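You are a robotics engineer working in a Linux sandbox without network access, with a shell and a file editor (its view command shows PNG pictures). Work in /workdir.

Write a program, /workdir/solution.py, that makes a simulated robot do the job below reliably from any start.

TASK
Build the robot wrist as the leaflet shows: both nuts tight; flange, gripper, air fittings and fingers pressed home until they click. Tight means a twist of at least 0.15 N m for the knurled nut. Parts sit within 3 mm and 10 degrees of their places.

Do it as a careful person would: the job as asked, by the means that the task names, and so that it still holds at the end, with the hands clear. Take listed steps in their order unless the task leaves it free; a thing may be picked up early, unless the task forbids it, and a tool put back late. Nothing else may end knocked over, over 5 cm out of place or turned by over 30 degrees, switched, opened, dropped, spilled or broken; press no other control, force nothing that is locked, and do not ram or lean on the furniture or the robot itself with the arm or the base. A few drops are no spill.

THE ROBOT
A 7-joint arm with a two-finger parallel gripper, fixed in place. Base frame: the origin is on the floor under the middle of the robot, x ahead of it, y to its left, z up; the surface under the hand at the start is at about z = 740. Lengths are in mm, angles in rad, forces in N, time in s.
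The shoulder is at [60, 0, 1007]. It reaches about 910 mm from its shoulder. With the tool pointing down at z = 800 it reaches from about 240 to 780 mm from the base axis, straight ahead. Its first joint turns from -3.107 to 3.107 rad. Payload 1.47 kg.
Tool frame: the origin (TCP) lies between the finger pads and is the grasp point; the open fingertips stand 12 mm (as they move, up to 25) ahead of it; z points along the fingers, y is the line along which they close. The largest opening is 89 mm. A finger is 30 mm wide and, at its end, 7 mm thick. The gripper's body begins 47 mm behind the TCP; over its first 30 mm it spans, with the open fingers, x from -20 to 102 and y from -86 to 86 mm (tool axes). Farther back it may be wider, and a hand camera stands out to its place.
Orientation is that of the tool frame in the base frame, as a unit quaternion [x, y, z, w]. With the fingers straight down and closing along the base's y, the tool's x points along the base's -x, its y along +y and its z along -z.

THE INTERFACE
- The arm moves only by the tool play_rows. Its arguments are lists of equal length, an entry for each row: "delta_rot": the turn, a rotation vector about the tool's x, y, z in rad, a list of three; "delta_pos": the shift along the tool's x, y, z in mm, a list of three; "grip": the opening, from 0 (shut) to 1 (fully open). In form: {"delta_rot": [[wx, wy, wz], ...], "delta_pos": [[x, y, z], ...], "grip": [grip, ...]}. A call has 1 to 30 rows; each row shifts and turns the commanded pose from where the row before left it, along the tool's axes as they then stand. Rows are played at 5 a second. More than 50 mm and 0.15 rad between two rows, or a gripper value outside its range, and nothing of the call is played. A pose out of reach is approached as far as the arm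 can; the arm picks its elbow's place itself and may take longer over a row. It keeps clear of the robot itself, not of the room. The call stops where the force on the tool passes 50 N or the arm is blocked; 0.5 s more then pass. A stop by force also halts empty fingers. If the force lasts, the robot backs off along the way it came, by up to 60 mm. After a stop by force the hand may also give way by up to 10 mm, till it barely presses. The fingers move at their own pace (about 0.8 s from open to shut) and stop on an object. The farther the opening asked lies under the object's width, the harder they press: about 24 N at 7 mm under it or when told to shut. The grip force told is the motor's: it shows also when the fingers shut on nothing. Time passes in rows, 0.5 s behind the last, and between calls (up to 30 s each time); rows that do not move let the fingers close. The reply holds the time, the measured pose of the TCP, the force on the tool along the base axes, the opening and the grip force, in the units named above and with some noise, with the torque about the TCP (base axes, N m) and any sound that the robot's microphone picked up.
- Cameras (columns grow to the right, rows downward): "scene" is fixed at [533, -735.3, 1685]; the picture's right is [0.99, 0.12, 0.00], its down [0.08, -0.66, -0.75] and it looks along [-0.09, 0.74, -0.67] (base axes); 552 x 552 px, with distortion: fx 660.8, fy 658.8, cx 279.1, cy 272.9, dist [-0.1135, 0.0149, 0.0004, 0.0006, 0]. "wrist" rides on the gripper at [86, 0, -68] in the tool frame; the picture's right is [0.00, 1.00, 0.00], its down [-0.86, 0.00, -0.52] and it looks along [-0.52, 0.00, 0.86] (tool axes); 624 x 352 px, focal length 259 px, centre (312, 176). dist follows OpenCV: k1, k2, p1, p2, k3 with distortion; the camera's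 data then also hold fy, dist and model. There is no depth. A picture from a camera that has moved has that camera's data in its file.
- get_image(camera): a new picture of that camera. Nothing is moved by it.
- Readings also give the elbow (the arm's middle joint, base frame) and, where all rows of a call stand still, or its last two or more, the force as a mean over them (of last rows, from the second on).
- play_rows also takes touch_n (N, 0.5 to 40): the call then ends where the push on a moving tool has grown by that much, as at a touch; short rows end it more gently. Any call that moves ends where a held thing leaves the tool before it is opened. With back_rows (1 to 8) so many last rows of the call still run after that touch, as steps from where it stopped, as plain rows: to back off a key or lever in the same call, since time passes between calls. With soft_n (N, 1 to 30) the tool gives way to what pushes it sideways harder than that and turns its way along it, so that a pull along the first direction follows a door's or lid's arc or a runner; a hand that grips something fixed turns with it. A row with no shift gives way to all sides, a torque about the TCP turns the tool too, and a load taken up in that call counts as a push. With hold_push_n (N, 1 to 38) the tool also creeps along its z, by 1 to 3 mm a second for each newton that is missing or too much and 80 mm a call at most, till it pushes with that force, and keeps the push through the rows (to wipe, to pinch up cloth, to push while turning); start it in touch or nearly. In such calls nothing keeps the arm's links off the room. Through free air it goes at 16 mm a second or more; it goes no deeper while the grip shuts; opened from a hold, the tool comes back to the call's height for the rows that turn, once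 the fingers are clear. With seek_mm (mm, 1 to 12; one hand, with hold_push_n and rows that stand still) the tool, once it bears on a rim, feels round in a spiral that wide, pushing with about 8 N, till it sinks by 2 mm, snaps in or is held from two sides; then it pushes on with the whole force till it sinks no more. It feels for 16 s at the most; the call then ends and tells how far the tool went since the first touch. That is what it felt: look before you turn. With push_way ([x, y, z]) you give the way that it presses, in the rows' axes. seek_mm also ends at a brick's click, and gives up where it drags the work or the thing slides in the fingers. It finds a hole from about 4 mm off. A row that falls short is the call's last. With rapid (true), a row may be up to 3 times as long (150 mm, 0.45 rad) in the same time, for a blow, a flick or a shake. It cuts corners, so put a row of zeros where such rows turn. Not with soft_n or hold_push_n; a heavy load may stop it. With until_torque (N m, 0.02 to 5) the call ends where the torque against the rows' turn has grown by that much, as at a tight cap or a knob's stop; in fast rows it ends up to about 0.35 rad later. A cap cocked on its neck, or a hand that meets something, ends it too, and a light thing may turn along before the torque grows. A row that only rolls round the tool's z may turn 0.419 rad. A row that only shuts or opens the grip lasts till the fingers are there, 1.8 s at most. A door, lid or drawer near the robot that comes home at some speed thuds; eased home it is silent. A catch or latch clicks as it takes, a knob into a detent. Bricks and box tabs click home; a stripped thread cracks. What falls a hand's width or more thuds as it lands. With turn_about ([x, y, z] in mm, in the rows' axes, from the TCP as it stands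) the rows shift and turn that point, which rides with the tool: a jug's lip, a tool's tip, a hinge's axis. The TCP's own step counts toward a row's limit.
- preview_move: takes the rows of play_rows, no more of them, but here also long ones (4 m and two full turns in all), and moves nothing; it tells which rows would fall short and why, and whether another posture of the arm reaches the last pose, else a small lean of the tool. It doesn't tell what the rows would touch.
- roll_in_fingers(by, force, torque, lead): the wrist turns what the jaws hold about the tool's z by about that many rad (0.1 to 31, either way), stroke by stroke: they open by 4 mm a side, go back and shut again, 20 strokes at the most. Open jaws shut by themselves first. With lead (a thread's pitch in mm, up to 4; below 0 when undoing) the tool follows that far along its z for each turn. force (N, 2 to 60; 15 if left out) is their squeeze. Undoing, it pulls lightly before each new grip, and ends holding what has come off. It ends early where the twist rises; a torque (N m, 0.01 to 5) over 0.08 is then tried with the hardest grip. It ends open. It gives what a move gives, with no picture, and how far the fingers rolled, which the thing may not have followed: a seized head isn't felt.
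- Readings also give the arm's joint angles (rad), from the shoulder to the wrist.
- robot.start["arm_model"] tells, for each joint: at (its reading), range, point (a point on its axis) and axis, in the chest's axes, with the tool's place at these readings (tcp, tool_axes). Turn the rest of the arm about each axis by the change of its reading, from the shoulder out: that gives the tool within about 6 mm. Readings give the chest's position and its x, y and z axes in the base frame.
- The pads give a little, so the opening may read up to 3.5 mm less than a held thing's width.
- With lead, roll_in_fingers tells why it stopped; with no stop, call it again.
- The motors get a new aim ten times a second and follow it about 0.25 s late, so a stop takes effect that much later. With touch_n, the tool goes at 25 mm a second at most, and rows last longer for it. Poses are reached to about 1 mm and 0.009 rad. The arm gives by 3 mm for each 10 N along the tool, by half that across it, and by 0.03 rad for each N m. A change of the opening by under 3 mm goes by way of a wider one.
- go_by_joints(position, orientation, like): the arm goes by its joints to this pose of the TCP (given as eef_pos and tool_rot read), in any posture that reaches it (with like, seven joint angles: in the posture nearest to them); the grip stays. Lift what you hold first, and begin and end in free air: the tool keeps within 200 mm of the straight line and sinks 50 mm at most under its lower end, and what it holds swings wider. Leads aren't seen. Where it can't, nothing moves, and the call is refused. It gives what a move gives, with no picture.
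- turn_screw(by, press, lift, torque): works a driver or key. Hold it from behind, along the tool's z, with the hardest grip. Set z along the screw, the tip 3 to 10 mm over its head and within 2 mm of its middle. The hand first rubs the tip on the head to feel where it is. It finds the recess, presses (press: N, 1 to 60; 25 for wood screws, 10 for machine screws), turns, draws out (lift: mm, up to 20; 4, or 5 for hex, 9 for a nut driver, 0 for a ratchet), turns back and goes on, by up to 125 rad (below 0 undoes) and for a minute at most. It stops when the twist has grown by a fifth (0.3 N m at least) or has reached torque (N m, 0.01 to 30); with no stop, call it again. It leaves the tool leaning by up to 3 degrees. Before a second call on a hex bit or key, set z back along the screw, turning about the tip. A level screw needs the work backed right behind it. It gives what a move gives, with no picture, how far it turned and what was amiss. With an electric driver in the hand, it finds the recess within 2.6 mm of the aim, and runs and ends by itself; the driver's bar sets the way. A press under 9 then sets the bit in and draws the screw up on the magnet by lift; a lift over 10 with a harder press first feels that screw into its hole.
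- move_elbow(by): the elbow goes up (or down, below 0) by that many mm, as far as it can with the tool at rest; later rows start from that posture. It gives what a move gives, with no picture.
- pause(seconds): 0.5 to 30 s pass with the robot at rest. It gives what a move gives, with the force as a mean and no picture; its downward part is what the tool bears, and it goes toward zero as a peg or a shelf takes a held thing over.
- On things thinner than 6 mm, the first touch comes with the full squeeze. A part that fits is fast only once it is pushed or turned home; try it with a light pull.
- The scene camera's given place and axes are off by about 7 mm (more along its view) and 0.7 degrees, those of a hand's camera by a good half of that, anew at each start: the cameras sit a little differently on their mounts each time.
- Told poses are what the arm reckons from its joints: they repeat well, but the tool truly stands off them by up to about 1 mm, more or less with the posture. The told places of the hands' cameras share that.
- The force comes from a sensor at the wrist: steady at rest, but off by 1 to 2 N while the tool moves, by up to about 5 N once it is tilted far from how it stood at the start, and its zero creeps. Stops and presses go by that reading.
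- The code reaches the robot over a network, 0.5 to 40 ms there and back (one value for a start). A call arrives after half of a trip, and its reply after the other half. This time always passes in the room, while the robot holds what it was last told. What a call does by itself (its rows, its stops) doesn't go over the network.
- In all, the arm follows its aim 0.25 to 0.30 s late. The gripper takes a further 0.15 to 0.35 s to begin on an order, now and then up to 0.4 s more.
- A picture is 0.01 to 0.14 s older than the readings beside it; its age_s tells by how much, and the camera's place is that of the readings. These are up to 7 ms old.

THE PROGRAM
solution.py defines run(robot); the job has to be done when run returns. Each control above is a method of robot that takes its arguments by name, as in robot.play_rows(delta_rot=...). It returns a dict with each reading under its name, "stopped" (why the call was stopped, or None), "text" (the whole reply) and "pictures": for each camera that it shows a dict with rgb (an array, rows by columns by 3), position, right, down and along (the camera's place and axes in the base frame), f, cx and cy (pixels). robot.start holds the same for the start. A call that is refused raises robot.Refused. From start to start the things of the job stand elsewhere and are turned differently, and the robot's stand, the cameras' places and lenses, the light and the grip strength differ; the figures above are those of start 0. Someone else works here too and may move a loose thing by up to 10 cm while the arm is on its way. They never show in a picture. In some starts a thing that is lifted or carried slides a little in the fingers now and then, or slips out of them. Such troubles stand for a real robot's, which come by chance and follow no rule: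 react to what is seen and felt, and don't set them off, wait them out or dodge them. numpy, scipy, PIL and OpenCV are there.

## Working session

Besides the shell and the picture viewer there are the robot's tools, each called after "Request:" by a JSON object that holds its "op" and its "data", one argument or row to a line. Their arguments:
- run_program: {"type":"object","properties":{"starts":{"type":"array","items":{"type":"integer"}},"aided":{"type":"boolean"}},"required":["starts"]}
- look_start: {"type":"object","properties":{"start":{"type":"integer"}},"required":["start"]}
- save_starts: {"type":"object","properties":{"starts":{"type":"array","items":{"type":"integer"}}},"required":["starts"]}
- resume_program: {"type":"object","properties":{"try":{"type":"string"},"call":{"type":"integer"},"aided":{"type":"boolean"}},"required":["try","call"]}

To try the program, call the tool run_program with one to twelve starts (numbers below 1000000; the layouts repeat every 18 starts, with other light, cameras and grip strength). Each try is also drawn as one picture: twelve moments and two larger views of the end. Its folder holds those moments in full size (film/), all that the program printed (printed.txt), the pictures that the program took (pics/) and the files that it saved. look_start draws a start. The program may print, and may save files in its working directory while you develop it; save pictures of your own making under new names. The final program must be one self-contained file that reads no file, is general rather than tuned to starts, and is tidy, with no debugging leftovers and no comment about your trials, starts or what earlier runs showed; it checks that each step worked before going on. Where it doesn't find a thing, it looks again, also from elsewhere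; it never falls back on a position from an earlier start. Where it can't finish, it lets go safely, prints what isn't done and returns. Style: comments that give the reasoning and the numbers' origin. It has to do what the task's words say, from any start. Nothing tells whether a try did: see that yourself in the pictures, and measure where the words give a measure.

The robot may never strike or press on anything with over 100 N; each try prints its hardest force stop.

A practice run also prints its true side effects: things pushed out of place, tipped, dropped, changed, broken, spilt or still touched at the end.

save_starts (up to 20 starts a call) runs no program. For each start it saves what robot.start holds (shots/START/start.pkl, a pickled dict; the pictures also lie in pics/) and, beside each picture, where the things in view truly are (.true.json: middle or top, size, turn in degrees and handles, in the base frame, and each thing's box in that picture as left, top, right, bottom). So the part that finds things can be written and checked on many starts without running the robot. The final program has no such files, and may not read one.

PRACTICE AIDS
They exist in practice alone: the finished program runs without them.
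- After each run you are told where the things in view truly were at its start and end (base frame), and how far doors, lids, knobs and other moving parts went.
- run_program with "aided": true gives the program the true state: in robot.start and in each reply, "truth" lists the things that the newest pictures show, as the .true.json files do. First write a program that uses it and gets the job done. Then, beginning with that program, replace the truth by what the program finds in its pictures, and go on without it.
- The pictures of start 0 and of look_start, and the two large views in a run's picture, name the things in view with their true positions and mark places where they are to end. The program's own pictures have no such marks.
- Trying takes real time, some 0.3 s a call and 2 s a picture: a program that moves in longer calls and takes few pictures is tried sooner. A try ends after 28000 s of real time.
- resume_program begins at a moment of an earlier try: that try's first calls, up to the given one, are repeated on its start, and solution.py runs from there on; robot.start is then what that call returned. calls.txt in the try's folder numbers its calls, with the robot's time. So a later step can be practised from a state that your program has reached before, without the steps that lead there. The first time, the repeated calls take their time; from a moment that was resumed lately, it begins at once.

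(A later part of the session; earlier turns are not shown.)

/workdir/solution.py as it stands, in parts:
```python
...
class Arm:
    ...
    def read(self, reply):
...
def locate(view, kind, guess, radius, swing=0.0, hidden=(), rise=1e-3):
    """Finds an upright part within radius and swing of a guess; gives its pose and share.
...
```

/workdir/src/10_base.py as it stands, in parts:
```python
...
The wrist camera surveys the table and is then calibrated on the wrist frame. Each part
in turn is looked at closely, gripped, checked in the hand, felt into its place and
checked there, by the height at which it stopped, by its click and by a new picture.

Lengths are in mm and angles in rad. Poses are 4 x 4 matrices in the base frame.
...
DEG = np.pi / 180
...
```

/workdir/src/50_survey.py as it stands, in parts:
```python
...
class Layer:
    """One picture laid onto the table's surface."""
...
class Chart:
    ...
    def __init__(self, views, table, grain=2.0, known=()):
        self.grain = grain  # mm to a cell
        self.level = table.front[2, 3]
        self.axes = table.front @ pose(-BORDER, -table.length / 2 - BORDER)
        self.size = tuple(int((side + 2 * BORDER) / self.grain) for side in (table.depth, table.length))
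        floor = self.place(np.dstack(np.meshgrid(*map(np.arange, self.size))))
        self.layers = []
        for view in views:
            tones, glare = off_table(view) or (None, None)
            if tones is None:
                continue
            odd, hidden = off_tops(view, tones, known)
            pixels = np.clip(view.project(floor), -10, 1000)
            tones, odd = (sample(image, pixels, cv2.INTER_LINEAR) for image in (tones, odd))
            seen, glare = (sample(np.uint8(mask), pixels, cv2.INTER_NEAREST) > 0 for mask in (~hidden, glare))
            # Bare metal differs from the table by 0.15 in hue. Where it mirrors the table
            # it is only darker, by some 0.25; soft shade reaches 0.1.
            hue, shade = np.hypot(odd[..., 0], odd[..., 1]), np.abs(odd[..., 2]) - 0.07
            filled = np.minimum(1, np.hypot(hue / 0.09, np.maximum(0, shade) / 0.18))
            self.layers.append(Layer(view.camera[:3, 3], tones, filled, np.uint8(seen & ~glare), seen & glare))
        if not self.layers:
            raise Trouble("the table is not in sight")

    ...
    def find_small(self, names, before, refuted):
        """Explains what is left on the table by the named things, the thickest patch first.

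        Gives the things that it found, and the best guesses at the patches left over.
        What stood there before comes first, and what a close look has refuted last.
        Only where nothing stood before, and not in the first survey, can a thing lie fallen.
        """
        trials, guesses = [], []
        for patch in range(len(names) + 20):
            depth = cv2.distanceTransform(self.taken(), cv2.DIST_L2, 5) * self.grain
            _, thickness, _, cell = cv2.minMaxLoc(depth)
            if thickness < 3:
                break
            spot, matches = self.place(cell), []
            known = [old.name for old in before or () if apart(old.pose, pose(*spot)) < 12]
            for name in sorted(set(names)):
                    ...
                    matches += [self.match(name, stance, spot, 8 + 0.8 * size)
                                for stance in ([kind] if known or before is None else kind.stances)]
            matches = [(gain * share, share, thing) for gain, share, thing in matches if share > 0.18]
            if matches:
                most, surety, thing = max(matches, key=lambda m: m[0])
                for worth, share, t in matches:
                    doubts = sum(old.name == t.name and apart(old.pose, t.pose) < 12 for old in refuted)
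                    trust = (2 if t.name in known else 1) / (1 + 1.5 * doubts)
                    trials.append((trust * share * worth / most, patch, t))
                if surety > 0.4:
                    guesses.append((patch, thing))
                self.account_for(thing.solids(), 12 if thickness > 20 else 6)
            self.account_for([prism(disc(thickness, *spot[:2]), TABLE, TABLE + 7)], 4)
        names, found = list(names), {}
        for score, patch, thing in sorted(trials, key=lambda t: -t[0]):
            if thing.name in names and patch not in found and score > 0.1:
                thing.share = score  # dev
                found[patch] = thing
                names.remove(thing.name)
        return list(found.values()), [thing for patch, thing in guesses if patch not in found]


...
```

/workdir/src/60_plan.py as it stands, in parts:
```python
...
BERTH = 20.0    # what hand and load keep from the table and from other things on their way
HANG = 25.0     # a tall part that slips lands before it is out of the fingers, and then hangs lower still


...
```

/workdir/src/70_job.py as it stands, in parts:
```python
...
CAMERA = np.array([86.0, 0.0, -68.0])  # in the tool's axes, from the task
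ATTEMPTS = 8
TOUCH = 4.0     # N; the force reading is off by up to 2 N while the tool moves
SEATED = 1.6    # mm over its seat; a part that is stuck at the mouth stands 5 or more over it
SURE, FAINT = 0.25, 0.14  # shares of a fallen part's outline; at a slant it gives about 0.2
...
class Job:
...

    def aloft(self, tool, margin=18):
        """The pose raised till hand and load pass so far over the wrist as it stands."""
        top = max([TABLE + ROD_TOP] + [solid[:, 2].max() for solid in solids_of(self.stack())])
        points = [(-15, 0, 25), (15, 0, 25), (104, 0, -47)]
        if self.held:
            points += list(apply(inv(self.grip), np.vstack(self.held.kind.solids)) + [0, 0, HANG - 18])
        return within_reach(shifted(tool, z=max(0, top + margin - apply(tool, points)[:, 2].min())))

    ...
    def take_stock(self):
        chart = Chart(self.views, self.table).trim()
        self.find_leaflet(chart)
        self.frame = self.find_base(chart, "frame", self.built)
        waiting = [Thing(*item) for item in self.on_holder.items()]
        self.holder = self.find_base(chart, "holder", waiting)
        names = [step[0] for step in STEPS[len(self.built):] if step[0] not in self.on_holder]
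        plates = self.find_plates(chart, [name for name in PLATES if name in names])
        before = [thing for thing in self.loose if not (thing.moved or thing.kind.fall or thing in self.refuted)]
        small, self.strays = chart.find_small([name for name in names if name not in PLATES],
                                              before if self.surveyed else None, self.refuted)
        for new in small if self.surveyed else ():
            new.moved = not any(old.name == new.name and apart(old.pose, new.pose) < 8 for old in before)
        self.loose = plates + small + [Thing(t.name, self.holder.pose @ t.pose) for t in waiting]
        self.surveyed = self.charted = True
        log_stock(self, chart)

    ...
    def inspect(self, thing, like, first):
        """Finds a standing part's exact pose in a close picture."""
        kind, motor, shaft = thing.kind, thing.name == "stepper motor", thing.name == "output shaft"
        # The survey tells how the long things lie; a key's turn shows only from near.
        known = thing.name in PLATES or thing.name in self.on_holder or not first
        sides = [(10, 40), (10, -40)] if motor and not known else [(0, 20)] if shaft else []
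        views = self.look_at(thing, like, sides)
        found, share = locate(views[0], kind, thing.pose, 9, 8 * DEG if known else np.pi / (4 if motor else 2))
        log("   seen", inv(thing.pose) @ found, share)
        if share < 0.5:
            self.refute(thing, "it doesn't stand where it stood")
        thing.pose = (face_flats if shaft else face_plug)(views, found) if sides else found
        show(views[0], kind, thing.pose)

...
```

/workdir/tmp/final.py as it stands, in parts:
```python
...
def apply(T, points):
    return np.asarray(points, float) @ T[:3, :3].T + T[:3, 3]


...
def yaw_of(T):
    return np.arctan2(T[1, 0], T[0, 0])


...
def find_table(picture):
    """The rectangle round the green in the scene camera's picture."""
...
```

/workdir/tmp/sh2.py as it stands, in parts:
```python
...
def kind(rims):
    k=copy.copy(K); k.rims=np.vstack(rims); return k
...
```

```bash
cd /workdir && python3 - <<'EOF'
def sub(path, old, new):
    s=open(path).read(); assert s.count(old)==1,(path,old,s.count(old)); open(path,'w').write(s.replace(old,new))
S='src/50_survey.py'; J='src/70_job.py'; P='src/60_plan.py'
sub(S,'''            self.layers.append(Layer(view.camera[:3, 3], tones, filled, np.uint8(seen & ~glare), seen & glare))
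''','''            eye = view.camera[:3, 3]
            self.layers.append(Layer(eye, tones, filled, np.uint8(seen & ~glare), seen & glare))
''')
s=open(S).read().replace('trials, guesses','candidates, guesses').replace('trials.append','candidates.append').replace('sorted(trials,','sorted(candidates,'); open(S,'w').write(s)
sub(J,'''        before = [thing for thing in self.loose if not (thing.moved or thing.kind.fall or thing in self.refuted)]
''','''        before = [thing for thing in self.loose
                  if not (thing.moved or thing.kind.fall or thing in self.refuted)]
''')
sub(J,'''        found, share = locate(views[0], kind, thing.pose, 9, 8 * DEG if known else np.pi / (4 if motor else 2))
''','''        swing = 8 * DEG if known else np.pi / (4 if motor else 2)
        found, share = locate(views[0], kind, thing.pose, 9, swing)
''')
sub(P,'''HANG = 25.0     # a tall part that slips lands before it is out of the fingers, and then hangs lower still
''','''HANG = 25.0     # a tall part that slips can land while still between the fingers: BERTH and a margin
''')
sub(J,'''    def aloft(self, tool, margin=18):''','''    def aloft(self, tool, margin=HEADWAY):''')
sub(J,'''[0, 0, HANG - 18])''','''[0, 0, HANG - HEADWAY])''')
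sub(J,'''ATTEMPTS = 8
''','''ATTEMPTS = 8
HEADWAY = 18.0  # mm that the fingers keep over the wrist as it stands
''')
s=open('src/10_base.py').read()
s=s.replace('''in turn is looked at closely, gripped, checked in the hand, felt into its place and
checked there, by the height at which it stopped, by its click and by a new picture.
''','''in turn is looked at closely, gripped, felt into its place and checked there, by the
height at which it stopped, by its click and by a new picture. When a step goes wrong the
table is surveyed anew, and a part that has fallen is picked up and stood upright again.
''')
open('src/10_base.py','w').write(s)
EOF
python3 mkfinal.py && cp solution.py old/final_v1.py && head -12 solution.py
```

```text
unused def run
2063 lines; longest 110 over 110: 0
"""Builds the robot wrist of the leaflet.

The wrist camera surveys the table and is then calibrated on the wrist frame. Each part
in turn is looked at closely, gripped, felt into its place and checked there, by the
height at which it stopped, by its click and by a new picture. When a step goes wrong the
table is surveyed anew, and a part that has fallen is picked up and stood upright again.

Lengths are in mm and angles in rad. Poses are 4 x 4 matrices in the base frame.
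"""
import itertools
import re
from dataclasses import dataclass
```

Request:
{"op": "run_program", "data": {
  "starts": [100,101,102,103,104,105,106,107,108,109,110,111]
}}

```text
start 100: the program ran to its end; ended at 1117 s after 401 calls; force stops 0; side effects: none; picture: runs/033_start100/film.png
truly, at the start (base frame, mm): wrist frame middle [613.0, 194.0, 796.0], turned 50.0 degrees; stepper motor middle [500.0, 244.0, 765.0], turned 36.0 degrees; driver board middle [443.0, 489.0, 765.0], turned -38.0 degrees; long spacer middle [479.0, 615.0, 759.0], turned 6.0 degrees; short spacer middle [592.0, 334.0, 752.0], turned -86.0 degrees; long spacer middle [400.0, 281.0, 759.0], turned 68.0 degrees; short spacer middle [150.0, 404.0, 752.0], turned 58.0 degrees; motor plate middle [687.0, -9.0, 755.0], turned -35.0 degrees; bearing plate middle [733.0, 56.0, 756.0], turned -35.0 degrees; shaft coupling middle [489.0, 346.0, 752.0], turned -27.0 degrees; output shaft middle [226.0, 487.0, 759.0], turned -43.0 degrees; ball bearing middle [494.0, 454.0, 763.0], turned -38.0 degrees; knurled nut middle [487.0, 89.0, 747.0], turned -139.0 degrees; knurled nut middle [772.0, -114.0, 747.0], turned 4.0 degrees; tool flange middle [606.0, -51.0, 749.0], turned 70.0 degrees; gripper body middle [356.0, 357.0, 755.0], turned -149.0 degrees
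truly, at the end (base frame, mm): wrist frame middle [613.0, 194.0, 796.0], turned 50.0 degrees; stepper motor middle [611.0, 196.0, 785.0], turned 50.0 degrees; motor plate middle [613.0, 193.0, 801.0], turned 50.0 degrees; bearing plate middle [613.0, 194.0, 832.0], turned 50.0 degrees; knurled nut middle [642.0, 229.0, 842.0], turned -134.0 degrees; knurled nut middle [584.0, 158.0, 842.0], turned 17.0 degrees; gripper body middle [614.0, 194.0, 867.0], turned -130.0 degrees; gripper finger middle [601.0, 180.0, 895.0], turned 49.0 degrees; air fitting middle [603.0, 203.0, 886.0], turned 132.0 degrees; gripper finger middle [626.0, 209.0, 895.0], turned 50.0 degrees; air fitting middle [624.0, 185.0, 886.0], turned -120.0 degrees; plate rest middle [710.0, 24.0, 746.0], turned -35.0 degrees; wrist parts holder middle [426.0, 467.0, 752.0], turned -37.0 degrees
The wrist is built.

start 101: the program ran to its end; ended at 1310 s after 508 calls; force stops 0; side effects: none; picture: runs/033_start101/film.png
truly, at the start (base frame, mm): wrist frame middle [477.0, 165.0, 796.0], turned 150.0 degrees; stepper motor middle [237.0, 595.0, 765.0], turned 137.0 degrees; driver board middle [362.0, 506.0, 765.0], turned -44.0 degrees; long spacer middle [399.0, 331.0, 759.0], turned -147.0 degrees; short spacer middle [466.0, 424.0, 752.0], turned -61.0 degrees; long spacer middle [303.0, 233.0, 759.0], turned -5.0 degrees; short spacer middle [376.0, 235.0, 752.0], turned 47.0 degrees; motor plate middle [679.0, 85.0, 755.0], turned -49.0 degrees; bearing plate middle [739.0, 138.0, 756.0], turned -49.0 degrees; shaft coupling middle [750.0, -63.0, 752.0], turned -115.0 degrees; output shaft middle [260.0, 441.0, 759.0], turned 173.0 degrees; ball bearing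 middle [409.0, 465.0, 763.0], turned -44.0 degrees; knurled nut middle [622.0, 263.0, 747.0], turned 92.0 degrees; knurled nut middle [631.0, -66.0, 747.0], turned -123.0 degrees; tool flange middle [529.0, -28.0, 749.0], turned 2.0 degrees; gripper body middle [76.0, 530.0, 755.0], turned -144.0 degrees
truly, at the end (base frame, mm): wrist frame middle [477.0, 163.0, 796.0], turned 149.0 degrees; stepper motor middle [475.0, 160.0, 785.0], turned 149.0 degrees; driver board middle [498.0, 198.0, 781.0], turned 149.0 degrees; long spacer middle [437.0, 186.0, 779.0], turned 132.0 degrees; short spacer middle [437.0, 186.0, 816.0], turned -16.0 degrees; motor plate middle [477.0, 163.0, 801.0], turned -31.0 degrees; bearing plate middle [477.0, 162.0, 832.0], turned -31.0 degrees; knurled nut middle [437.0, 186.0, 842.0], turned 117.0 degrees; tool flange middle [477.0, 163.0, 851.0], turned -31.0 degrees; gripper body middle [477.0, 163.0, 867.0], turned 149.0 degrees; gripper finger middle [461.0, 172.0, 895.0], turned 149.0 degrees; air fitting middle [485.0, 175.0, 886.0], turned 51.0 degrees; gripper finger middle [494.0, 153.0, 895.0], turned 150.0 degrees; air fitting middle [470.0, 151.0, 886.0], turned 89.0 degrees; wrist parts holder middle [342.0, 488.0, 752.0], turned -48.0 degrees; plate rest middle [709.0, 111.0, 746.0], turned -49.0 degrees
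motor plate: it has slipped out of the fingers
gripper body: the arm stopped on its way: stopped in row 23: the held thing left the tool; the commanded pose is now the measured one
The wrist is built.

start 102: the program ran to its end; ended at 1115 s after 402 calls; force stops 0; side effects: none; picture: runs/033_start102/film.png
truly, at the start (base frame, mm): wrist frame middle [429.0, 323.0, 796.0], turned 158.0 degrees; stepper motor middle [527.0, 433.0, 765.0], turned 173.0 degrees; driver board middle [301.0, 587.0, 765.0], turned -50.0 degrees; long spacer middle [393.0, 178.0, 759.0], turned -39.0 degrees; short spacer middle [244.0, 474.0, 752.0], turned 34.0 degrees; long spacer middle [27.0, 609.0, 759.0], turned -44.0 degrees; short spacer middle [336.0, 418.0, 752.0], turned -97.0 degrees; motor plate middle [660.0, 263.0, 755.0], turned -40.0 degrees; bearing plate middle [712.0, 325.0, 756.0], turned -40.0 degrees; shaft coupling middle [437.0, 138.0, 752.0], turned 77.0 degrees; output shaft middle [84.0, 480.0, 759.0], turned 81.0 degrees; ball bearing middle [343.0, 542.0, 763.0], turned -50.0 degrees; knurled nut middle [534.0, 226.0, 747.0], turned 84.0 degrees; knurled nut middle [586.0, -27.0, 747.0], turned -68.0 degrees; tool flange middle [642.0, 15.0, 749.0], turned -26.0 degrees; gripper body middle [235.0, 344.0, 755.0], turned 42.0 degrees
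truly, at the end (base frame, mm): wrist frame middle [429.0, 323.0, 796.0], turned 158.0 degrees; stepper motor middle [427.0, 319.0, 785.0], turned 158.0 degrees; driver board middle [444.0, 361.0, 781.0], turned 158.0 degrees; motor plate middle [428.0, 323.0, 801.0], turned -23.0 degrees; bearing plate middle [428.0, 323.0, 832.0], turned -23.0 degrees; knurled nut middle [386.0, 340.0, 842.0], turned 106.0 degrees; knurled nut middle [471.0, 305.0, 842.0], turned -47.0 degrees; gripper body middle [429.0, 323.0, 867.0], turned -22.0 degrees; gripper finger middle [446.0, 316.0, 895.0], turned 158.0 degrees; air fitting middle [423.0, 310.0, 886.0], turned -164.0 degrees; gripper finger middle [411.0, 330.0, 895.0], turned 158.0 degrees; air fitting middle [434.0, 336.0, 886.0], turned 5.0 degrees; plate rest middle [686.0, 294.0, 746.0], turned -40.0 degrees; wrist parts holder middle [280.0, 569.0, 752.0], turned -51.0 degrees
The wrist is built.

start 103: the program ran to its end; ended at 1342 s after 486 calls; force stops 0; side effects: none; picture: runs/033_start103/film.png
truly, at the start (base frame, mm): wrist frame middle [477.0, 237.0, 796.0], turned -45.0 degrees; stepper motor middle [542.0, -15.0, 765.0], turned 87.0 degrees; driver board middle [363.0, 480.0, 765.0], turned -40.0 degrees; long spacer middle [339.0, 327.0, 759.0], turned -150.0 degrees; short spacer middle [413.0, 165.0, 752.0], turned -115.0 degrees; long spacer middle [275.0, 614.0, 759.0], turned -73.0 degrees; short spacer middle [308.0, 274.0, 752.0], turned 5.0 degrees; motor plate middle [606.0, 82.0, 755.0], turned -31.0 degrees; bearing plate middle [648.0, 150.0, 756.0], turned -31.0 degrees; shaft coupling middle [583.0, 282.0, 752.0], turned 165.0 degrees; output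 shaft middle [179.0, 317.0, 759.0], turned -157.0 degrees; ball bearing middle [413.0, 444.0, 763.0], turned -40.0 degrees; knurled nut middle [741.0, 181.0, 747.0], turned 100.0 degrees; knurled nut middle [626.0, -49.0, 747.0], turned 78.0 degrees; tool flange middle [331.0, 220.0, 749.0], turned 136.0 degrees; gripper body middle [78.0, 515.0, 755.0], turned -111.0 degrees
truly, at the end (base frame, mm): wrist frame middle [477.0, 236.0, 796.0], turned -45.0 degrees; stepper motor middle [479.0, 238.0, 785.0], turned -44.0 degrees; driver board middle [448.0, 207.0, 781.0], turned -45.0 degrees; short spacer middle [444.0, 269.0, 816.0], turned 34.0 degrees; long spacer middle [444.0, 268.0, 779.0], turned -178.0 degrees; motor plate middle [477.0, 236.0, 801.0], turned -45.0 degrees; bearing plate middle [477.0, 236.0, 832.0], turned -46.0 degrees; knurled nut middle [444.0, 268.0, 842.0], turned 159.0 degrees; tool flange middle [477.0, 236.0, 851.0], turned 135.0 degrees; gripper body middle [477.0, 236.0, 867.0], turned 136.0 degrees; gripper finger middle [464.0, 249.0, 895.0], turned -43.0 degrees; air fitting middle [468.0, 226.0, 886.0], turned 19.0 degrees; gripper finger middle [491.0, 223.0, 895.0], turned 135.0 degrees; air fitting middle [487.0, 246.0, 886.0], turned 97.0 degrees; wrist parts holder middle [347.0, 458.0, 752.0], turned -36.0 degrees; wrist leaflet middle [629.0, 450.0, 873.0], turned -47.0 degrees
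short spacer: the arm stopped on its way: stopped in row 13: the held thing left the tool; the commanded pose is now the measured one
The wrist is built.

start 104: the program ran to its end; ended at 1201 s after 456 calls; force stops 0; side effects: none; picture: runs/033_start104/film.png
truly, at the start (base frame, mm): wrist frame middle [455.0, -142.0, 796.0], turned -95.0 degrees; stepper motor middle [293.0, 379.0, 765.0], turned 150.0 degrees; driver board middle [516.0, 190.0, 765.0], turned -95.0 degrees; long spacer middle [352.0, 292.0, 759.0], turned -168.0 degrees; short spacer middle [295.0, -115.0, 752.0], turned -32.0 degrees; long spacer middle [266.0, 131.0, 759.0], turned 159.0 degrees; short spacer middle [509.0, 357.0, 752.0], turned 42.0 degrees; motor plate middle [509.0, -329.0, 755.0], turned -81.0 degrees; bearing plate middle [589.0, -317.0, 756.0], turned -81.0 degrees; shaft coupling middle [511.0, 47.0, 752.0], turned 110.0 degrees; output shaft middle [583.0, 186.0, 759.0], turned -122.0 degrees; ball bearing middle [515.0, 127.0, 763.0], turned -95.0 degrees; knurled nut middle [296.0, -359.0, 747.0], turned 148.0 degrees; knurled nut middle [425.0, -328.0, 747.0], turned 85.0 degrees; tool flange middle [607.0, -39.0, 749.0], turned -105.0 degrees; gripper body middle [344.0, 199.0, 755.0], turned 103.0 degrees
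truly, at the end (base frame, mm): wrist frame middle [455.0, -142.0, 796.0], turned -95.0 degrees; stepper motor middle [459.0, -141.0, 785.0], turned -95.0 degrees; driver board middle [414.0, -138.0, 781.0], turned -95.0 degrees; long spacer middle [460.0, -95.0, 779.0], turned 34.0 degrees; motor plate middle [456.0, -142.0, 801.0], turned -95.0 degrees; bearing plate middle [456.0, -142.0, 832.0], turned -95.0 degrees; knurled nut middle [459.0, -96.0, 842.0], turned -178.0 degrees; gripper body middle [456.0, -141.0, 867.0], turned -95.0 degrees; gripper finger middle [457.0, -122.0, 895.0], turned 85.0 degrees; air fitting middle [442.0, -140.0, 886.0], turned 104.0 degrees; air fitting middle [470.0, -143.0, 886.0], turned -27.0 degrees; wrist parts holder middle [489.0, 192.0, 752.0], turned -96.0 degrees; plate rest middle [549.0, -323.0, 746.0], turned -81.0 degrees; wrist leaflet middle [769.0, -129.0, 873.0], turned -93.0 degrees
gripper body: it doesn't stand where it stood
The wrist is built.

start 105: the program ran to its end; ended at 1171 s after 450 calls; force stops 0; side effects: none; picture: runs/033_start105/film.png
truly, at the start (base frame, mm): wrist frame middle [529.0, 304.0, 796.0], turned 101.0 degrees; stepper motor middle [370.0, 597.0, 765.0], turned 92.0 degrees; driver board middle [345.0, 520.0, 765.0], turned -45.0 degrees; long spacer middle [225.0, 318.0, 759.0], turned -141.0 degrees; short spacer middle [399.0, 380.0, 752.0], turned -137.0 degrees; long spacer middle [361.0, 350.0, 759.0], turned 108.0 degrees; short spacer middle [395.0, 160.0, 752.0], turned 79.0 degrees; motor plate middle [570.0, 51.0, 755.0], turned -42.0 degrees; bearing plate middle [624.0, 111.0, 756.0], turned -42.0 degrees; shaft coupling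 middle [617.0, -53.0, 752.0], turned 31.0 degrees; output shaft middle [238.0, 263.0, 759.0], turned 174.0 degrees; ball bearing middle [391.0, 479.0, 763.0], turned -45.0 degrees; knurled nut middle [477.0, 126.0, 747.0], turned -81.0 degrees; knurled nut middle [433.0, 179.0, 747.0], turned 145.0 degrees; tool flange middle [385.0, 80.0, 749.0], turned 176.0 degrees; gripper body middle [294.0, 382.0, 755.0], turned 144.0 degrees
truly, at the end (base frame, mm): wrist frame middle [529.0, 304.0, 796.0], turned 101.0 degrees; stepper motor middle [526.0, 302.0, 785.0], turned 101.0 degrees; long spacer middle [521.0, 349.0, 779.0], turned -114.0 degrees; short spacer middle [521.0, 348.0, 816.0], turned -141.0 degrees; long spacer middle [539.0, 259.0, 779.0], turned 149.0 degrees; motor plate middle [530.0, 303.0, 801.0], turned 101.0 degrees; bearing plate middle [529.0, 303.0, 832.0], turned 101.0 degrees; shaft coupling middle [530.0, 303.0, 812.0], turned 101.0 degrees; knurled nut middle [521.0, 349.0, 842.0], turned -74.0 degrees; knurled nut middle [538.0, 258.0, 842.0], turned 155.0 degrees; tool flange middle [530.0, 303.0, 851.0], turned -79.0 degrees; gripper body middle [530.0, 303.0, 867.0], turned 100.0 degrees; gripper finger middle [527.0, 322.0, 895.0], turned 102.0 degrees; gripper finger middle [533.0, 285.0, 895.0], turned -80.0 degrees; air fitting middle [516.0, 301.0, 886.0], turned 179.0 degrees; plate rest middle [597.0, 81.0, 746.0], turned -42.0 degrees
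gripper body: it doesn't stand where it stood
The wrist is built.

start 106: the program ran to its end; ended at 1109 s after 402 calls; force stops 0; side effects: none; picture: runs/033_start106/film.png
truly, at the start (base frame, mm): wrist frame middle [655.0, 380.0, 796.0], turned -58.0 degrees; stepper motor middle [260.0, 605.0, 765.0], turned -55.0 degrees; driver board middle [462.0, 488.0, 765.0], turned -41.0 degrees; long spacer middle [455.0, 603.0, 759.0], turned -50.0 degrees; short spacer middle [342.0, 424.0, 752.0], turned -148.0 degrees; long spacer middle [452.0, 293.0, 759.0], turned 48.0 degrees; short spacer middle [530.0, 199.0, 752.0], turned -164.0 degrees; motor plate middle [721.0, 170.0, 755.0], turned -27.0 degrees; bearing plate middle [757.0, 241.0, 756.0], turned -27.0 degrees; shaft coupling middle [497.0, 315.0, 752.0], turned -95.0 degrees; output shaft middle [239.0, 530.0, 759.0], turned 4.0 degrees; ball bearing middle [511.0, 450.0, 763.0], turned -41.0 degrees; knurled nut middle [700.0, 19.0, 747.0], turned -68.0 degrees; knurled nut middle [885.0, 60.0, 747.0], turned 81.0 degrees; tool flange middle [560.0, 270.0, 749.0], turned -77.0 degrees; gripper body middle [232.0, 453.0, 755.0], turned 141.0 degrees
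truly, at the end (base frame, mm): wrist frame middle [655.0, 380.0, 796.0], turned -58.0 degrees; driver board middle [620.0, 358.0, 781.0], turned -58.0 degrees; motor plate middle [654.0, 380.0, 801.0], turned 122.0 degrees; bearing plate middle [655.0, 380.0, 832.0], turned 122.0 degrees; knurled nut middle [679.0, 341.0, 842.0], turned -49.0 degrees; gripper body middle [655.0, 380.0, 867.0], turned 123.0 degrees; gripper finger middle [645.0, 396.0, 895.0], turned 122.0 degrees; air fitting middle [643.0, 373.0, 886.0], turned -48.0 degrees; gripper finger middle [665.0, 364.0, 895.0], turned 122.0 degrees; air fitting middle [667.0, 388.0, 886.0], turned 123.0 degrees; wrist parts holder middle [444.0, 467.0, 752.0], turned -42.0 degrees; plate rest middle [739.0, 206.0, 746.0], turned -27.0 degrees; wrist leaflet middle [797.0, 614.0, 873.0], turned -39.0 degrees
The wrist is built.

start 107: the program ran to its end; ended at 1245 s after 482 calls; force stops 0; side effects: none; picture: runs/033_start107/film.png
truly, at the start (base frame, mm): wrist frame middle [342.0, 233.0, 796.0], turned -66.0 degrees; stepper motor middle [194.0, 318.0, 765.0], turned 120.0 degrees; driver board middle [309.0, 542.0, 765.0], turned -47.0 degrees; long spacer middle [413.0, 557.0, 759.0], turned 0.0 degrees; short spacer middle [163.0, 422.0, 752.0], turned -168.0 degrees; long spacer middle [372.0, 414.0, 759.0], turned 125.0 degrees; short spacer middle [160.0, 361.0, 752.0], turned 31.0 degrees; motor plate middle [638.0, 192.0, 755.0], turned -83.0 degrees; bearing plate middle [717.0, 201.0, 756.0], turned -83.0 degrees; shaft coupling middle [506.0, 164.0, 752.0], turned -155.0 degrees; output shaft middle [85.0, 370.0, 759.0], turned -76.0 degrees; ball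 bearing middle [354.0, 499.0, 763.0], turned -47.0 degrees; knurled nut middle [496.0, 65.0, 747.0], turned 92.0 degrees; knurled nut middle [606.0, 16.0, 747.0], turned -131.0 degrees; tool flange middle [435.0, 89.0, 749.0], turned -109.0 degrees; gripper body middle [29.0, 496.0, 755.0], turned -141.0 degrees
truly, at the end (base frame, mm): wrist frame middle [341.0, 233.0, 796.0], turned -66.0 degrees; stepper motor middle [344.0, 234.0, 785.0], turned -66.0 degrees; driver board middle [304.0, 216.0, 781.0], turned -66.0 degrees; long spacer middle [360.0, 191.0, 779.0], turned 25.0 degrees; short spacer middle [360.0, 191.0, 816.0], turned 156.0 degrees; motor plate middle [342.0, 233.0, 801.0], turned -66.0 degrees; bearing plate middle [341.0, 233.0, 832.0], turned -66.0 degrees; knurled nut middle [360.0, 191.0, 842.0], turned 95.0 degrees; knurled nut middle [322.0, 275.0, 842.0], turned -108.0 degrees; gripper body middle [341.0, 233.0, 867.0], turned -66.0 degrees; gripper finger middle [349.0, 216.0, 895.0], turned 114.0 degrees; air fitting middle [329.0, 228.0, 886.0], turned 17.0 degrees; gripper finger middle [334.0, 251.0, 895.0], turned -66.0 degrees; air fitting middle [354.0, 239.0, 886.0], turned -89.0 degrees
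air fitting: the fingers shut to 0.0 mm
The wrist is built.

start 108: the program ran to its end; ended at 3735 s after 2152 calls; force stops 0; side effects: none; picture: runs/033_start108/film.png
truly, at the start (base frame, mm): wrist frame middle [440.0, 162.0, 796.0], turned 145.0 degrees; stepper motor middle [506.0, 291.0, 765.0], turned 115.0 degrees; driver board middle [326.0, 527.0, 765.0], turned -45.0 degrees; long spacer middle [475.0, 464.0, 759.0], turned -118.0 degrees; short spacer middle [214.0, 483.0, 752.0], turned -89.0 degrees; short spacer middle [605.0, 362.0, 752.0], turned -126.0 degrees; motor plate middle [639.0, 109.0, 755.0], turned -44.0 degrees; bearing plate middle [695.0, 167.0, 756.0], turned -44.0 degrees; shaft coupling middle [617.0, 321.0, 752.0], turned -38.0 degrees; output shaft middle [390.0, 629.0, 759.0], turned -24.0 degrees; ball bearing middle [373.0, 486.0, 763.0], turned -45.0 degrees; knurled nut middle [575.0, 23.0, 747.0], turned -81.0 degrees; knurled nut middle [586.0, -85.0, 747.0], turned 57.0 degrees; tool flange middle [583.0, 236.0, 749.0], turned 39.0 degrees; gripper body middle [123.0, 347.0, 755.0], turned 160.0 degrees; gripper finger middle [281.0, 322.0, 761.0], turned -129.0 degrees
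truly, at the end (base frame, mm): wrist frame middle [440.0, 162.0, 796.0], turned 145.0 degrees; stepper motor middle [438.0, 158.0, 786.0], turned 145.0 degrees; driver board middle [463.0, 195.0, 781.0], turned 145.0 degrees; long spacer middle [403.0, 188.0, 779.0], turned 116.0 degrees; short spacer middle [214.0, 483.0, 752.0], turned -89.0 degrees; long spacer middle [181.0, 633.0, 759.0], turned -113.0 degrees; short spacer middle [605.0, 362.0, 752.0], turned -126.0 degrees; motor plate middle [639.0, 109.0, 755.0], turned -44.0 degrees; bearing plate middle [695.0, 167.0, 756.0], turned -44.0 degrees; shaft coupling middle [617.0, 321.0, 752.0], turned -38.0 degrees; output shaft middle [390.0, 629.0, 759.0], turned -24.0 degrees; ball bearing middle [371.0, 484.0, 763.0], turned -46.0 degrees; knurled nut middle [575.0, 23.0, 747.0], turned -81.0 degrees; knurled nut middle [586.0, -85.0, 747.0], turned 57.0 degrees; tool flange middle [583.0, 236.0, 749.0], turned 39.0 degrees; gripper body middle [123.0, 347.0, 755.0], turned 160.0 degrees
long spacer: it is not in sight
long spacer: it is not in sight
long spacer: it is not in sight
long spacer: it is not in sight
long spacer: it is not in sight
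long spacer: it is not in sight
long spacer: it is not in sight
long spacer: it is not in sight
Stopped: the long spacer could not be fitted. Not done: long spacer, motor plate, shaft coupling, output shaft, short spacer, short spacer, bearing plate, ball bearing, knurled nut, knurled nut, tool flange, gripper body, air fitting, air fitting, gripper finger, gripper finger.

start 109: the program ran to its end; ended at 1110 s after 404 calls; force stops 0; side effects: none; picture: runs/033_start109/film.png
truly, at the start (base frame, mm): wrist frame middle [479.0, 206.0, 796.0], turned -24.0 degrees; stepper motor middle [158.0, 526.0, 765.0], turned -141.0 degrees; driver board middle [371.0, 465.0, 765.0], turned -47.0 degrees; long spacer middle [332.0, 257.0, 759.0], turned 153.0 degrees; short spacer middle [124.0, 465.0, 752.0], turned -93.0 degrees; long spacer middle [195.0, 333.0, 759.0], turned 177.0 degrees; short spacer middle [247.0, 272.0, 752.0], turned -60.0 degrees; motor plate middle [655.0, 79.0, 755.0], turned -36.0 degrees; bearing plate middle [702.0, 144.0, 756.0], turned -36.0 degrees; shaft coupling middle [301.0, 195.0, 752.0], turned 121.0 degrees; output shaft middle [200.0, 408.0, 759.0], turned 24.0 degrees; ball bearing middle [416.0, 423.0, 763.0], turned -47.0 degrees; knurled nut middle [736.0, 32.0, 747.0], turned -48.0 degrees; knurled nut middle [490.0, -11.0, 747.0], turned 34.0 degrees; tool flange middle [736.0, -176.0, 749.0], turned 34.0 degrees; gripper body middle [500.0, 567.0, 755.0], turned -109.0 degrees
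truly, at the end (base frame, mm): wrist frame middle [478.0, 205.0, 796.0], turned -24.0 degrees; stepper motor middle [479.0, 208.0, 785.0], turned -24.0 degrees; driver board middle [461.0, 168.0, 781.0], turned -24.0 degrees; long spacer middle [436.0, 223.0, 779.0], turned 105.0 degrees; short spacer middle [436.0, 223.0, 816.0], turned -161.0 degrees; motor plate middle [478.0, 205.0, 801.0], turned -24.0 degrees; bearing plate middle [478.0, 205.0, 832.0], turned -24.0 degrees; knurled nut middle [436.0, 224.0, 842.0], turned -24.0 degrees; tool flange middle [478.0, 205.0, 851.0], turned -24.0 degrees; gripper body middle [478.0, 205.0, 867.0], turned 156.0 degrees; gripper finger middle [496.0, 198.0, 895.0], turned 155.0 degrees; air fitting middle [473.0, 193.0, 886.0], turned -60.0 degrees; gripper finger middle [461.0, 213.0, 895.0], turned -25.0 degrees; air fitting middle [484.0, 218.0, 886.0], turned 131.0 degrees; wrist parts holder middle [352.0, 446.0, 752.0], turned -44.0 degrees; plate rest middle [678.0, 111.0, 746.0], turned -36.0 degrees
The wrist is built.

start 110: the program ran to its end; ended at 2283 s after 1061 calls; force stops 0; side effects: none; picture: runs/033_start110/film.png
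truly, at the start (base frame, mm): wrist frame middle [506.0, 338.0, 796.0], turned 39.0 degrees; stepper motor middle [240.0, 227.0, 766.0], turned 163.0 degrees; driver board middle [407.0, 514.0, 765.0], turned -56.0 degrees; long spacer middle [156.0, 323.0, 759.0], turned -30.0 degrees; short spacer middle [292.0, 388.0, 752.0], turned -84.0 degrees; long spacer middle [189.0, 288.0, 759.0], turned -163.0 degrees; short spacer middle [244.0, 447.0, 752.0], turned 56.0 degrees; motor plate middle [637.0, 59.0, 755.0], turned -46.0 degrees; bearing plate middle [694.0, 115.0, 756.0], turned -46.0 degrees; shaft coupling middle [405.0, 265.0, 752.0], turned 156.0 degrees; output shaft middle [108.0, 424.0, 759.0], turned 151.0 degrees; ball bearing middle [445.0, 464.0, 763.0], turned -56.0 degrees; knurled nut middle [513.0, 168.0, 747.0], turned 18.0 degrees; knurled nut middle [828.0, 148.0, 747.0], turned -160.0 degrees; tool flange middle [402.0, 181.0, 749.0], turned -126.0 degrees; gripper body middle [161.0, 465.0, 755.0], turned 130.0 degrees
truly, at the end (base frame, mm): wrist frame middle [506.0, 338.0, 796.0], turned 40.0 degrees; driver board middle [532.0, 306.0, 781.0], turned 40.0 degrees; motor plate middle [506.0, 338.0, 801.0], turned 40.0 degrees; bearing plate middle [506.0, 338.0, 832.0], turned 39.0 degrees; knurled nut middle [541.0, 368.0, 842.0], turned 32.0 degrees; gripper body middle [506.0, 338.0, 867.0], turned 39.0 degrees; gripper finger middle [491.0, 326.0, 895.0], turned -141.0 degrees; gripper finger middle [521.0, 350.0, 895.0], turned -143.0 degrees; air fitting middle [515.0, 328.0, 886.0], turned -74.0 degrees; wrist parts holder middle [384.0, 490.0, 752.0], turned -43.0 degrees; plate rest middle [666.0, 87.0, 746.0],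 turned -46.0 degrees
driver board: the arm stopped on its way: stopped in row 8: the held thing left the tool; the commanded pose is now the measured one
driver board: the holder is not where it was
driver board: it has slipped out of the fingers
driver board: the arm stopped on its way: stopped in row 27: the held thing left the tool; the commanded pose is now the measured one
tool flange: the arm stopped on its way: stopped in row 7: the held thing left the tool; the commanded pose is now the measured one
gripper body: it stops 28 mm over its seat
gripper body: the arm stopped on its way: stopped in row 10: the held thing left the tool; the commanded pose is now the measured one
gripper finger: the arm stopped on its way: stopped in row 12: the held thing left the tool; the commanded pose is now the measured one
The wrist is built.

start 111: the program ran to its end; ended at 1099 s after 396 calls; force stops 0; side effects: none; picture: runs/033_start111/film.png
truly, at the start (base frame, mm): wrist frame middle [655.0, 222.0, 796.0], turned -122.0 degrees; stepper motor middle [193.0, 472.0, 765.0], turned -112.0 degrees; driver board middle [473.0, 432.0, 765.0], turned -55.0 degrees; long spacer middle [548.0, 618.0, 759.0], turned 5.0 degrees; short spacer middle [445.0, 184.0, 752.0], turned -153.0 degrees; long spacer middle [293.0, 359.0, 759.0], turned -121.0 degrees; short spacer middle [318.0, 517.0, 752.0], turned 60.0 degrees; motor plate middle [737.0, 59.0, 755.0], turned -65.0 degrees; bearing plate middle [810.0, 93.0, 756.0], turned -65.0 degrees; shaft coupling middle [418.0, 211.0, 752.0], turned -146.0 degrees; output shaft middle [616.0, 417.0, 759.0], turned 108.0 degrees; ball bearing middle [512.0, 383.0, 763.0], turned -55.0 degrees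; knurled nut middle [839.0, -43.0, 747.0], turned 161.0 degrees; knurled nut middle [732.0, -48.0, 747.0], turned -161.0 degrees; tool flange middle [627.0, -37.0, 749.0], turned 18.0 degrees; gripper body middle [448.0, 254.0, 755.0], turned -42.0 degrees
truly, at the end (base frame, mm): wrist frame middle [655.0, 223.0, 796.0], turned -122.0 degrees; driver board middle [620.0, 244.0, 781.0], turned -122.0 degrees; long spacer middle [630.0, 184.0, 779.0], turned 19.0 degrees; motor plate middle [655.0, 223.0, 801.0], turned 58.0 degrees; bearing plate middle [655.0, 223.0, 832.0], turned 58.0 degrees; knurled nut middle [630.0, 184.0, 842.0], turned 176.0 degrees; knurled nut middle [679.0, 262.0, 842.0], turned -154.0 degrees; gripper body middle [655.0, 223.0, 867.0], turned 56.0 degrees; gripper finger middle [644.0, 207.0, 895.0], turned 56.0 degrees; air fitting middle [666.0, 215.0, 886.0], turned -72.0 degrees; gripper finger middle [665.0, 239.0, 895.0], turned 57.0 degrees; air fitting middle [643.0, 231.0, 886.0], turned -127.0 degrees; plate rest middle [773.0, 76.0, 746.0], turned -65.0 degrees; wrist parts holder middle [451.0, 416.0, 752.0], turned -55.0 degrees; wrist leaflet middle [858.0, 425.0, 873.0], turned -49.0 degrees
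The wrist is built.
```

```bash
cd /workdir; ls runs/033_start108/pics/*.png | head -22 | tr '\n' ' '; cat sw.py | head -40; python3 -c "
import cv2,glob,numpy as np
fs=sorted(glob.glob('runs/033_start108/pics/*.png'))
sc=[f for f in fs if 'scene' in f][0]; w=[f for f in fs if 'wrist' in f][1:12]
ims=[cv2.resize(cv2.imread(f),(468,264)) for f in w]+[cv2.resize(cv2.imread(sc),(468,264))]
cv2.imwrite('tmp/a.png',np.vstack([np.hstack(ims[i:i+3]) for i in range(0,12,3)]))"
```

```text
runs/033_start108/pics/000_scene.png runs/033_start108/pics/000_wrist.png runs/033_start108/pics/001_scene.png runs/033_start108/pics/006_wrist.png runs/033_start108/pics/009_wrist.png runs/033_start108/pics/013_wrist.png runs/033_start108/pics/016_wrist.png runs/033_start108/pics/020_wrist.png runs/033_start108/pics/023_wrist.png runs/033_start108/pics/026_wrist.png runs/033_start108/pics/030_wrist.png runs/033_start108/pics/033_wrist.png runs/033_start108/pics/037_wrist.png runs/033_start108/pics/040_wrist.png runs/033_start108/pics/045_wrist.png runs/033_start108/pics/050_wrist.png runs/033_start108/pics/055_wrist.png runs/033_start108/pics/060_wrist.png runs/033_start108/pics/065_wrist.png runs/033_start108/pics/070_wrist.png runs/033_start108/pics/075_wrist.png runs/033_start108/pics/080_wrist.png import glob,json,pickle,cv2,numpy as np,types
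def load_src(upto='99'):
    ns={}
    exec('\n'.join(open(f).read() for f in sorted(glob.glob('/workdir/src/*.py')) if f.split('/')[-1][:2]<=upto),ns)
    return ns
def view_of(ns,png,opening=0,mount=np.zeros(6)):
    j=json.load(open(png[:-4]+'.json')); j['rgb']=cv2.imread(png)[:,:,::-1].copy()
    C=np.eye(4); C[:3,:3]=np.array([j['right'],j['down'],j['along']]).T; C[:3,3]=j['position']
    M=np.eye(4); a=np.arcsin(.5176); M[:3,:3]=np.array([[0,1,0],[-np.cos(a),0,-np.sin(a)],[-np.sin(a),0,np.cos(a)]]).T; M[:3,3]=[86,0,-68]
    return ns['View'](j,types.SimpleNamespace(tool=C@np.linalg.inv(M),opening=opening),mount)
def sweep(ns,n):
    d=f'runs/016_start{n}' if 0<n<9 else f'runs/017_start{n}'
    return [view_of(ns,f) for f in sorted(glob.glob(d+'/pics/*_wrist.png'))[1:10]]
def truth(n):
    out={}
    L=[]
    for m in (n,n+18):
        for f in glob.glob(f'shots/{m}/pics/*.true.json'): L+=json.load(open(f))['things']
    for f in glob.glob(f'runs/017_start{n}/sweep.pkl'):
        for v in pickle.load(open(f,'rb'))['views']: L+=v['truth']
    for t in L: out[t['name'],round(t['centre'][0]),round(t['centre'][1])]=t
    return list(out.values())
def pic_of(d):
    """call number -> picture file"""
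    calls=[int(l.split()[0]) for l in open(d+'/calls.txt') if 'get_image' in l]
    pics=sorted(f for f in glob.glob(d+'/pics/*.png') if not f.split('/')[-1].startswith('000'))
    return dict(zip(calls,pics))
def rectify(ns,view,T,z,half,size=300):
    g=(np.arange(size)+.5)/size*2*half-half
    P=np.dstack([*np.meshgrid(g,-g),np.full((size,size),z)])
    return ns['sample'](view.rgb[:,:,::-1].copy(),view.project(ns['apply'](T,P)))
```

View /workdir/tmp/a.png

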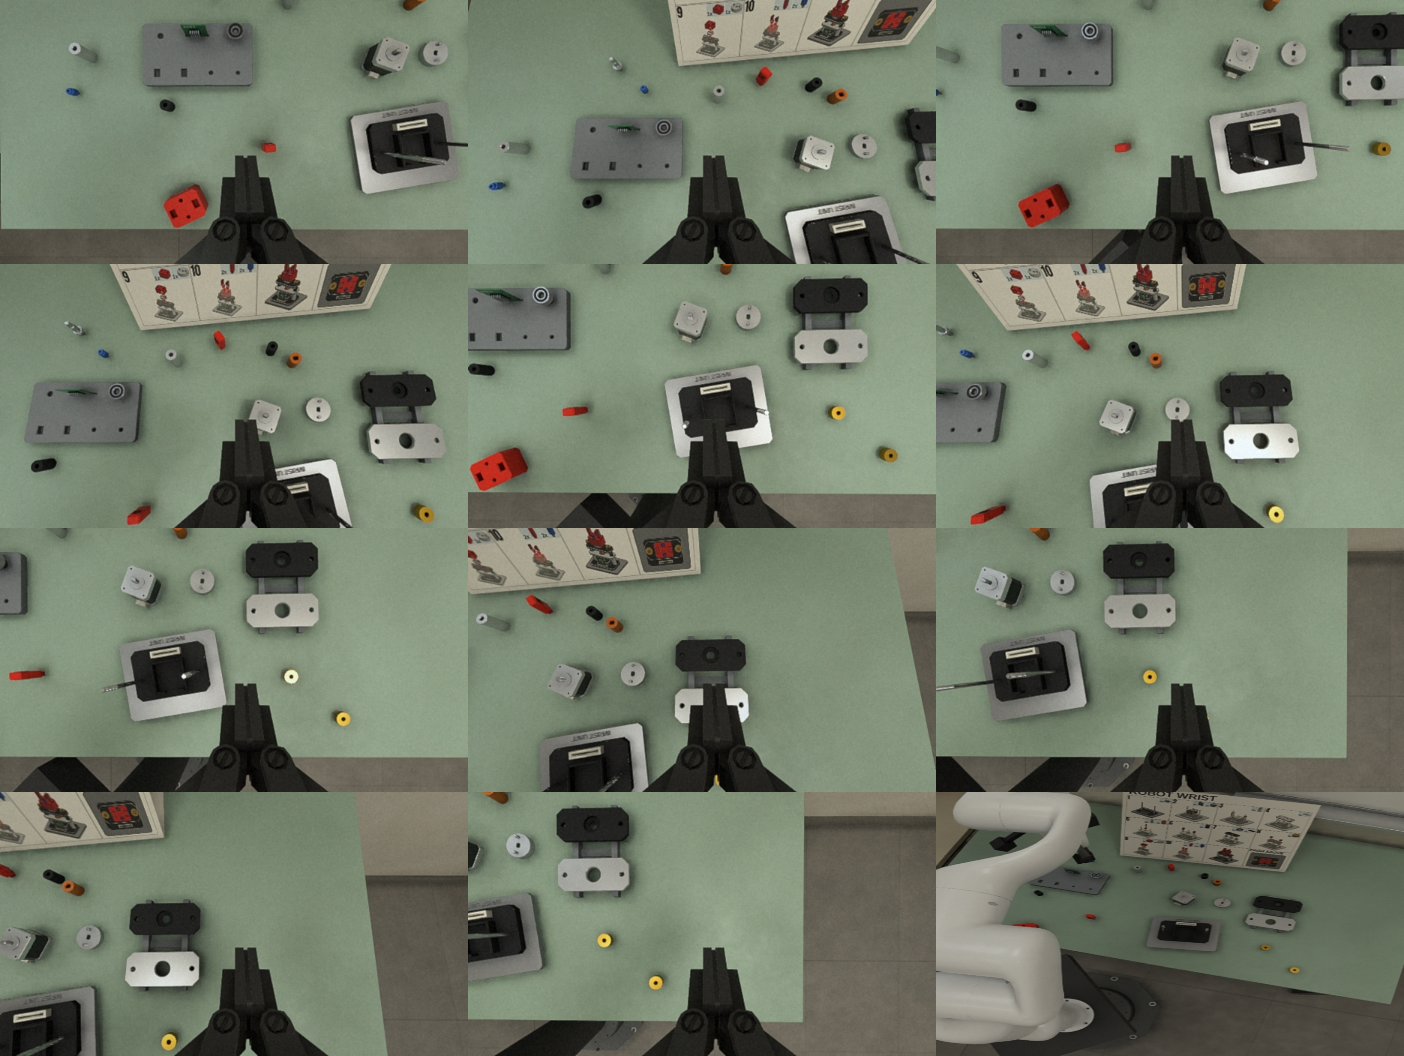

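```bash
cd /workdir && cat > tmp/t9.py <<'EOF'
import glob,json,sys
exec('\n'.join(open(f).read() for f in sorted(glob.glob('/workdir/src/*.py')))+open('dev_tail.py').read())
rows=[]
for f in glob.glob('shots/*/pics/000_scene.png')+glob.glob('runs/03[23]_*/pics/000_scene.png')+glob.glob('runs/027_*/pics/000_scene.png'):
    n=int(f.split('/')[1].split('start')[-1]); j=json.load(open(f[:-4]+'.json')); j['rgb']=cv2.imread(f)[:,:,::-1].copy()
    t=find_table(j); a=apply(t.front,[0,t.length/2,0]); b=apply(t.front,[0,-t.length/2,0])
    rows.append((n%18,n,'%.0f x %.0f yaw %.0f left %s right %s'%(t.depth,t.length,yaw_of(t.front)/DEG,a[:2].round(),b[:2].round())))
for r in sorted(set(rows)): print(*r)
EOF
python3 tmp/t9.py; python3 -c "
import cv2
im=cv2.imread('runs/033_start108/pics/000_scene.png'); cv2.imwrite('tmp/a.png',cv2.resize((255*(im/255.)**.7).astype('uint8'),None,fx=1.5,fy=1.5))"
```

```text
0 0 727 x 1208 yaw 46 left [-148.  523.] right [ 718. -319.]
0 18 704 x 1193 yaw 46 left [-154.  543.] right [ 697. -292.]
0 36 720 x 1245 yaw 46 left [-139.  517.] right [ 751. -353.]
0 108 716 x 992 yaw 45 left [ 12. 373.] right [ 714. -329.]
1 1 711 x 1211 yaw 45 left [-115.  517.] right [ 734. -346.]
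1 19 713 x 1208 yaw 45 left [-86. 511.] right [ 768. -343.]
1 37 726 x 1221 yaw 46 left [-126.  505.] right [ 748. -348.]
1 109 688 x 1203 yaw 45 left [-122.  507.] right [ 730. -342.]
2 2 711 x 1122 yaw 45 left [-107.  507.] right [ 691. -282.]
2 20 716 x 1211 yaw 45 left [-111.  527.] right [ 750. -323.]
2 38 713 x 1219 yaw 45 left [-108.  509.] right [ 761. -347.]
2 110 706 x 1129 yaw 45 left [-117.  518.] right [ 679. -282.]
3 3 714 x 1210 yaw 45 left [  1. 555.] right [ 859. -299.]
3 21 712 x 1246 yaw 45 left [ -2. 539.] right [ 883. -338.]
3 39 722 x 1225 yaw 46 left [-50. 519.] right [ 827. -337.]
3 111 703 x 1207 yaw 45 left [  4. 533.] right [ 852. -327.]
4 4 712 x 1197 yaw 46 left [-165.  666.] right [ 693. -170.]
4 22 705 x 1209 yaw 45 left [-135.  656.] right [ 723. -195.]
4 40 707 x 1209 yaw 45 left [-160.  687.] right [ 693. -171.]
5 5 707 x 1203 yaw 45 left [-146.  553.] right [ 709. -292.]
5 23 717 x 1224 yaw 46 left [-138.  539.] right [ 737. -317.]
5 41 704 x 1221 yaw 45 left [-159.  553.] right [ 704. -311.]
6 6 707 x 1208 yaw 45 left [-133.  681.] right [ 722. -172.]
6 24 707 x 1196 yaw 46 left [-153.  684.] right [ 707. -148.]
6 42 704 x 1206 yaw 45 left [-156.  682.] right [ 691. -176.]
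7 7 705 x 1205 yaw 45 left [-167.  699.] right [ 683. -155.]
7 25 704 x 1197 yaw 45 left [-145.  688.] right [ 705. -155.]
7 43 705 x 1197 yaw 45 left [-149.  673.] right [ 700. -170.]
8 8 700 x 1203 yaw 47 left [-121.  564.] right [ 752. -263.]
8 26 711 x 1215 yaw 45 left [-112.  581.] right [ 742. -283.]
8 44 710 x 1177 yaw 45 left [-122.  575.] right [ 704. -263.]
9 9 716 x 1224 yaw 45 left [-120.  491.] right [ 738. -382.]
9 27 702 x 1203 yaw 45 left [-107.  491.] right [ 745. -359.]
9 45 694 x 1193 yaw 45 left [-110.  499.] right [ 733. -346.]
10 10 710 x 1207 yaw 45 left [-31. 498.] right [ 823. -354.]
10 28 704 x 1180 yaw 46 left [ -1. 497.] right [ 842. -328.]
10 46 731 x 1231 yaw 44 left [-46. 535.] right [ 810. -350.]
10 100 700 x 1202 yaw 45 left [-42. 492.] right [ 802. -364.]
11 11 698 x 1199 yaw 45 left [-109.  508.] right [ 736. -343.]
11 29 708 x 1202 yaw 45 left [-115.  508.] right [ 740. -337.]
11 101 718 x 1243 yaw 45 left [-119.  512.] right [ 766. -360.]
12 12 715 x 1223 yaw 45 left [-139.  598.] right [ 724. -269.]
12 30 710 x 1210 yaw 45 left [-148.  621.] right [ 709. -233.]
12 102 708 x 1207 yaw 45 left [-139.  608.] right [ 720. -241.]
13 13 704 x 1200 yaw 46 left [-117.  511.] right [ 750. -320.]
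13 31 697 x 1208 yaw 46 left [-103.  504.] right [ 759. -342.]
13 103 754 x 1267 yaw 45 left [-96. 507.] right [ 798. -391.]
14 14 713 x 1219 yaw 0 left [227. 547.] right [ 233. -673.]
14 32 694 x 1192 yaw 0 left [206. 523.] right [ 212. -670.]
14 104 716 x 1217 yaw 0 left [248. 537.] right [ 253. -680.]
15 15 715 x 1218 yaw 45 left [-163.  549.] right [ 697. -314.]
15 33 714 x 1212 yaw 45 left [-141.  545.] right [ 723. -306.]
15 105 698 x 1236 yaw 45 left [-158.  553.] right [ 718. -319.]
16 16 719 x 1221 yaw 46 left [ -5. 586.] right [ 874. -261.]
16 34 706 x 1211 yaw 45 left [-10. 617.] right [ 845. -241.]
16 52 700 x 1199 yaw 45 left [ 13. 612.] right [ 860. -236.]
16 70 717 x 1183 yaw 45 left [ 18. 601.] right [ 857. -233.]
16 106 701 x 1199 yaw 46 left [  7. 573.] right [ 864. -266.]
17 17 718 x 1221 yaw 45 left [-195.  588.] right [ 665. -279.]
17 35 714 x 1212 yaw 45 left [-182.  587.] right [ 675. -270.]
17 107 710 x 1214 yaw 45 left [-172.  572.] right [ 680. -293.]
```

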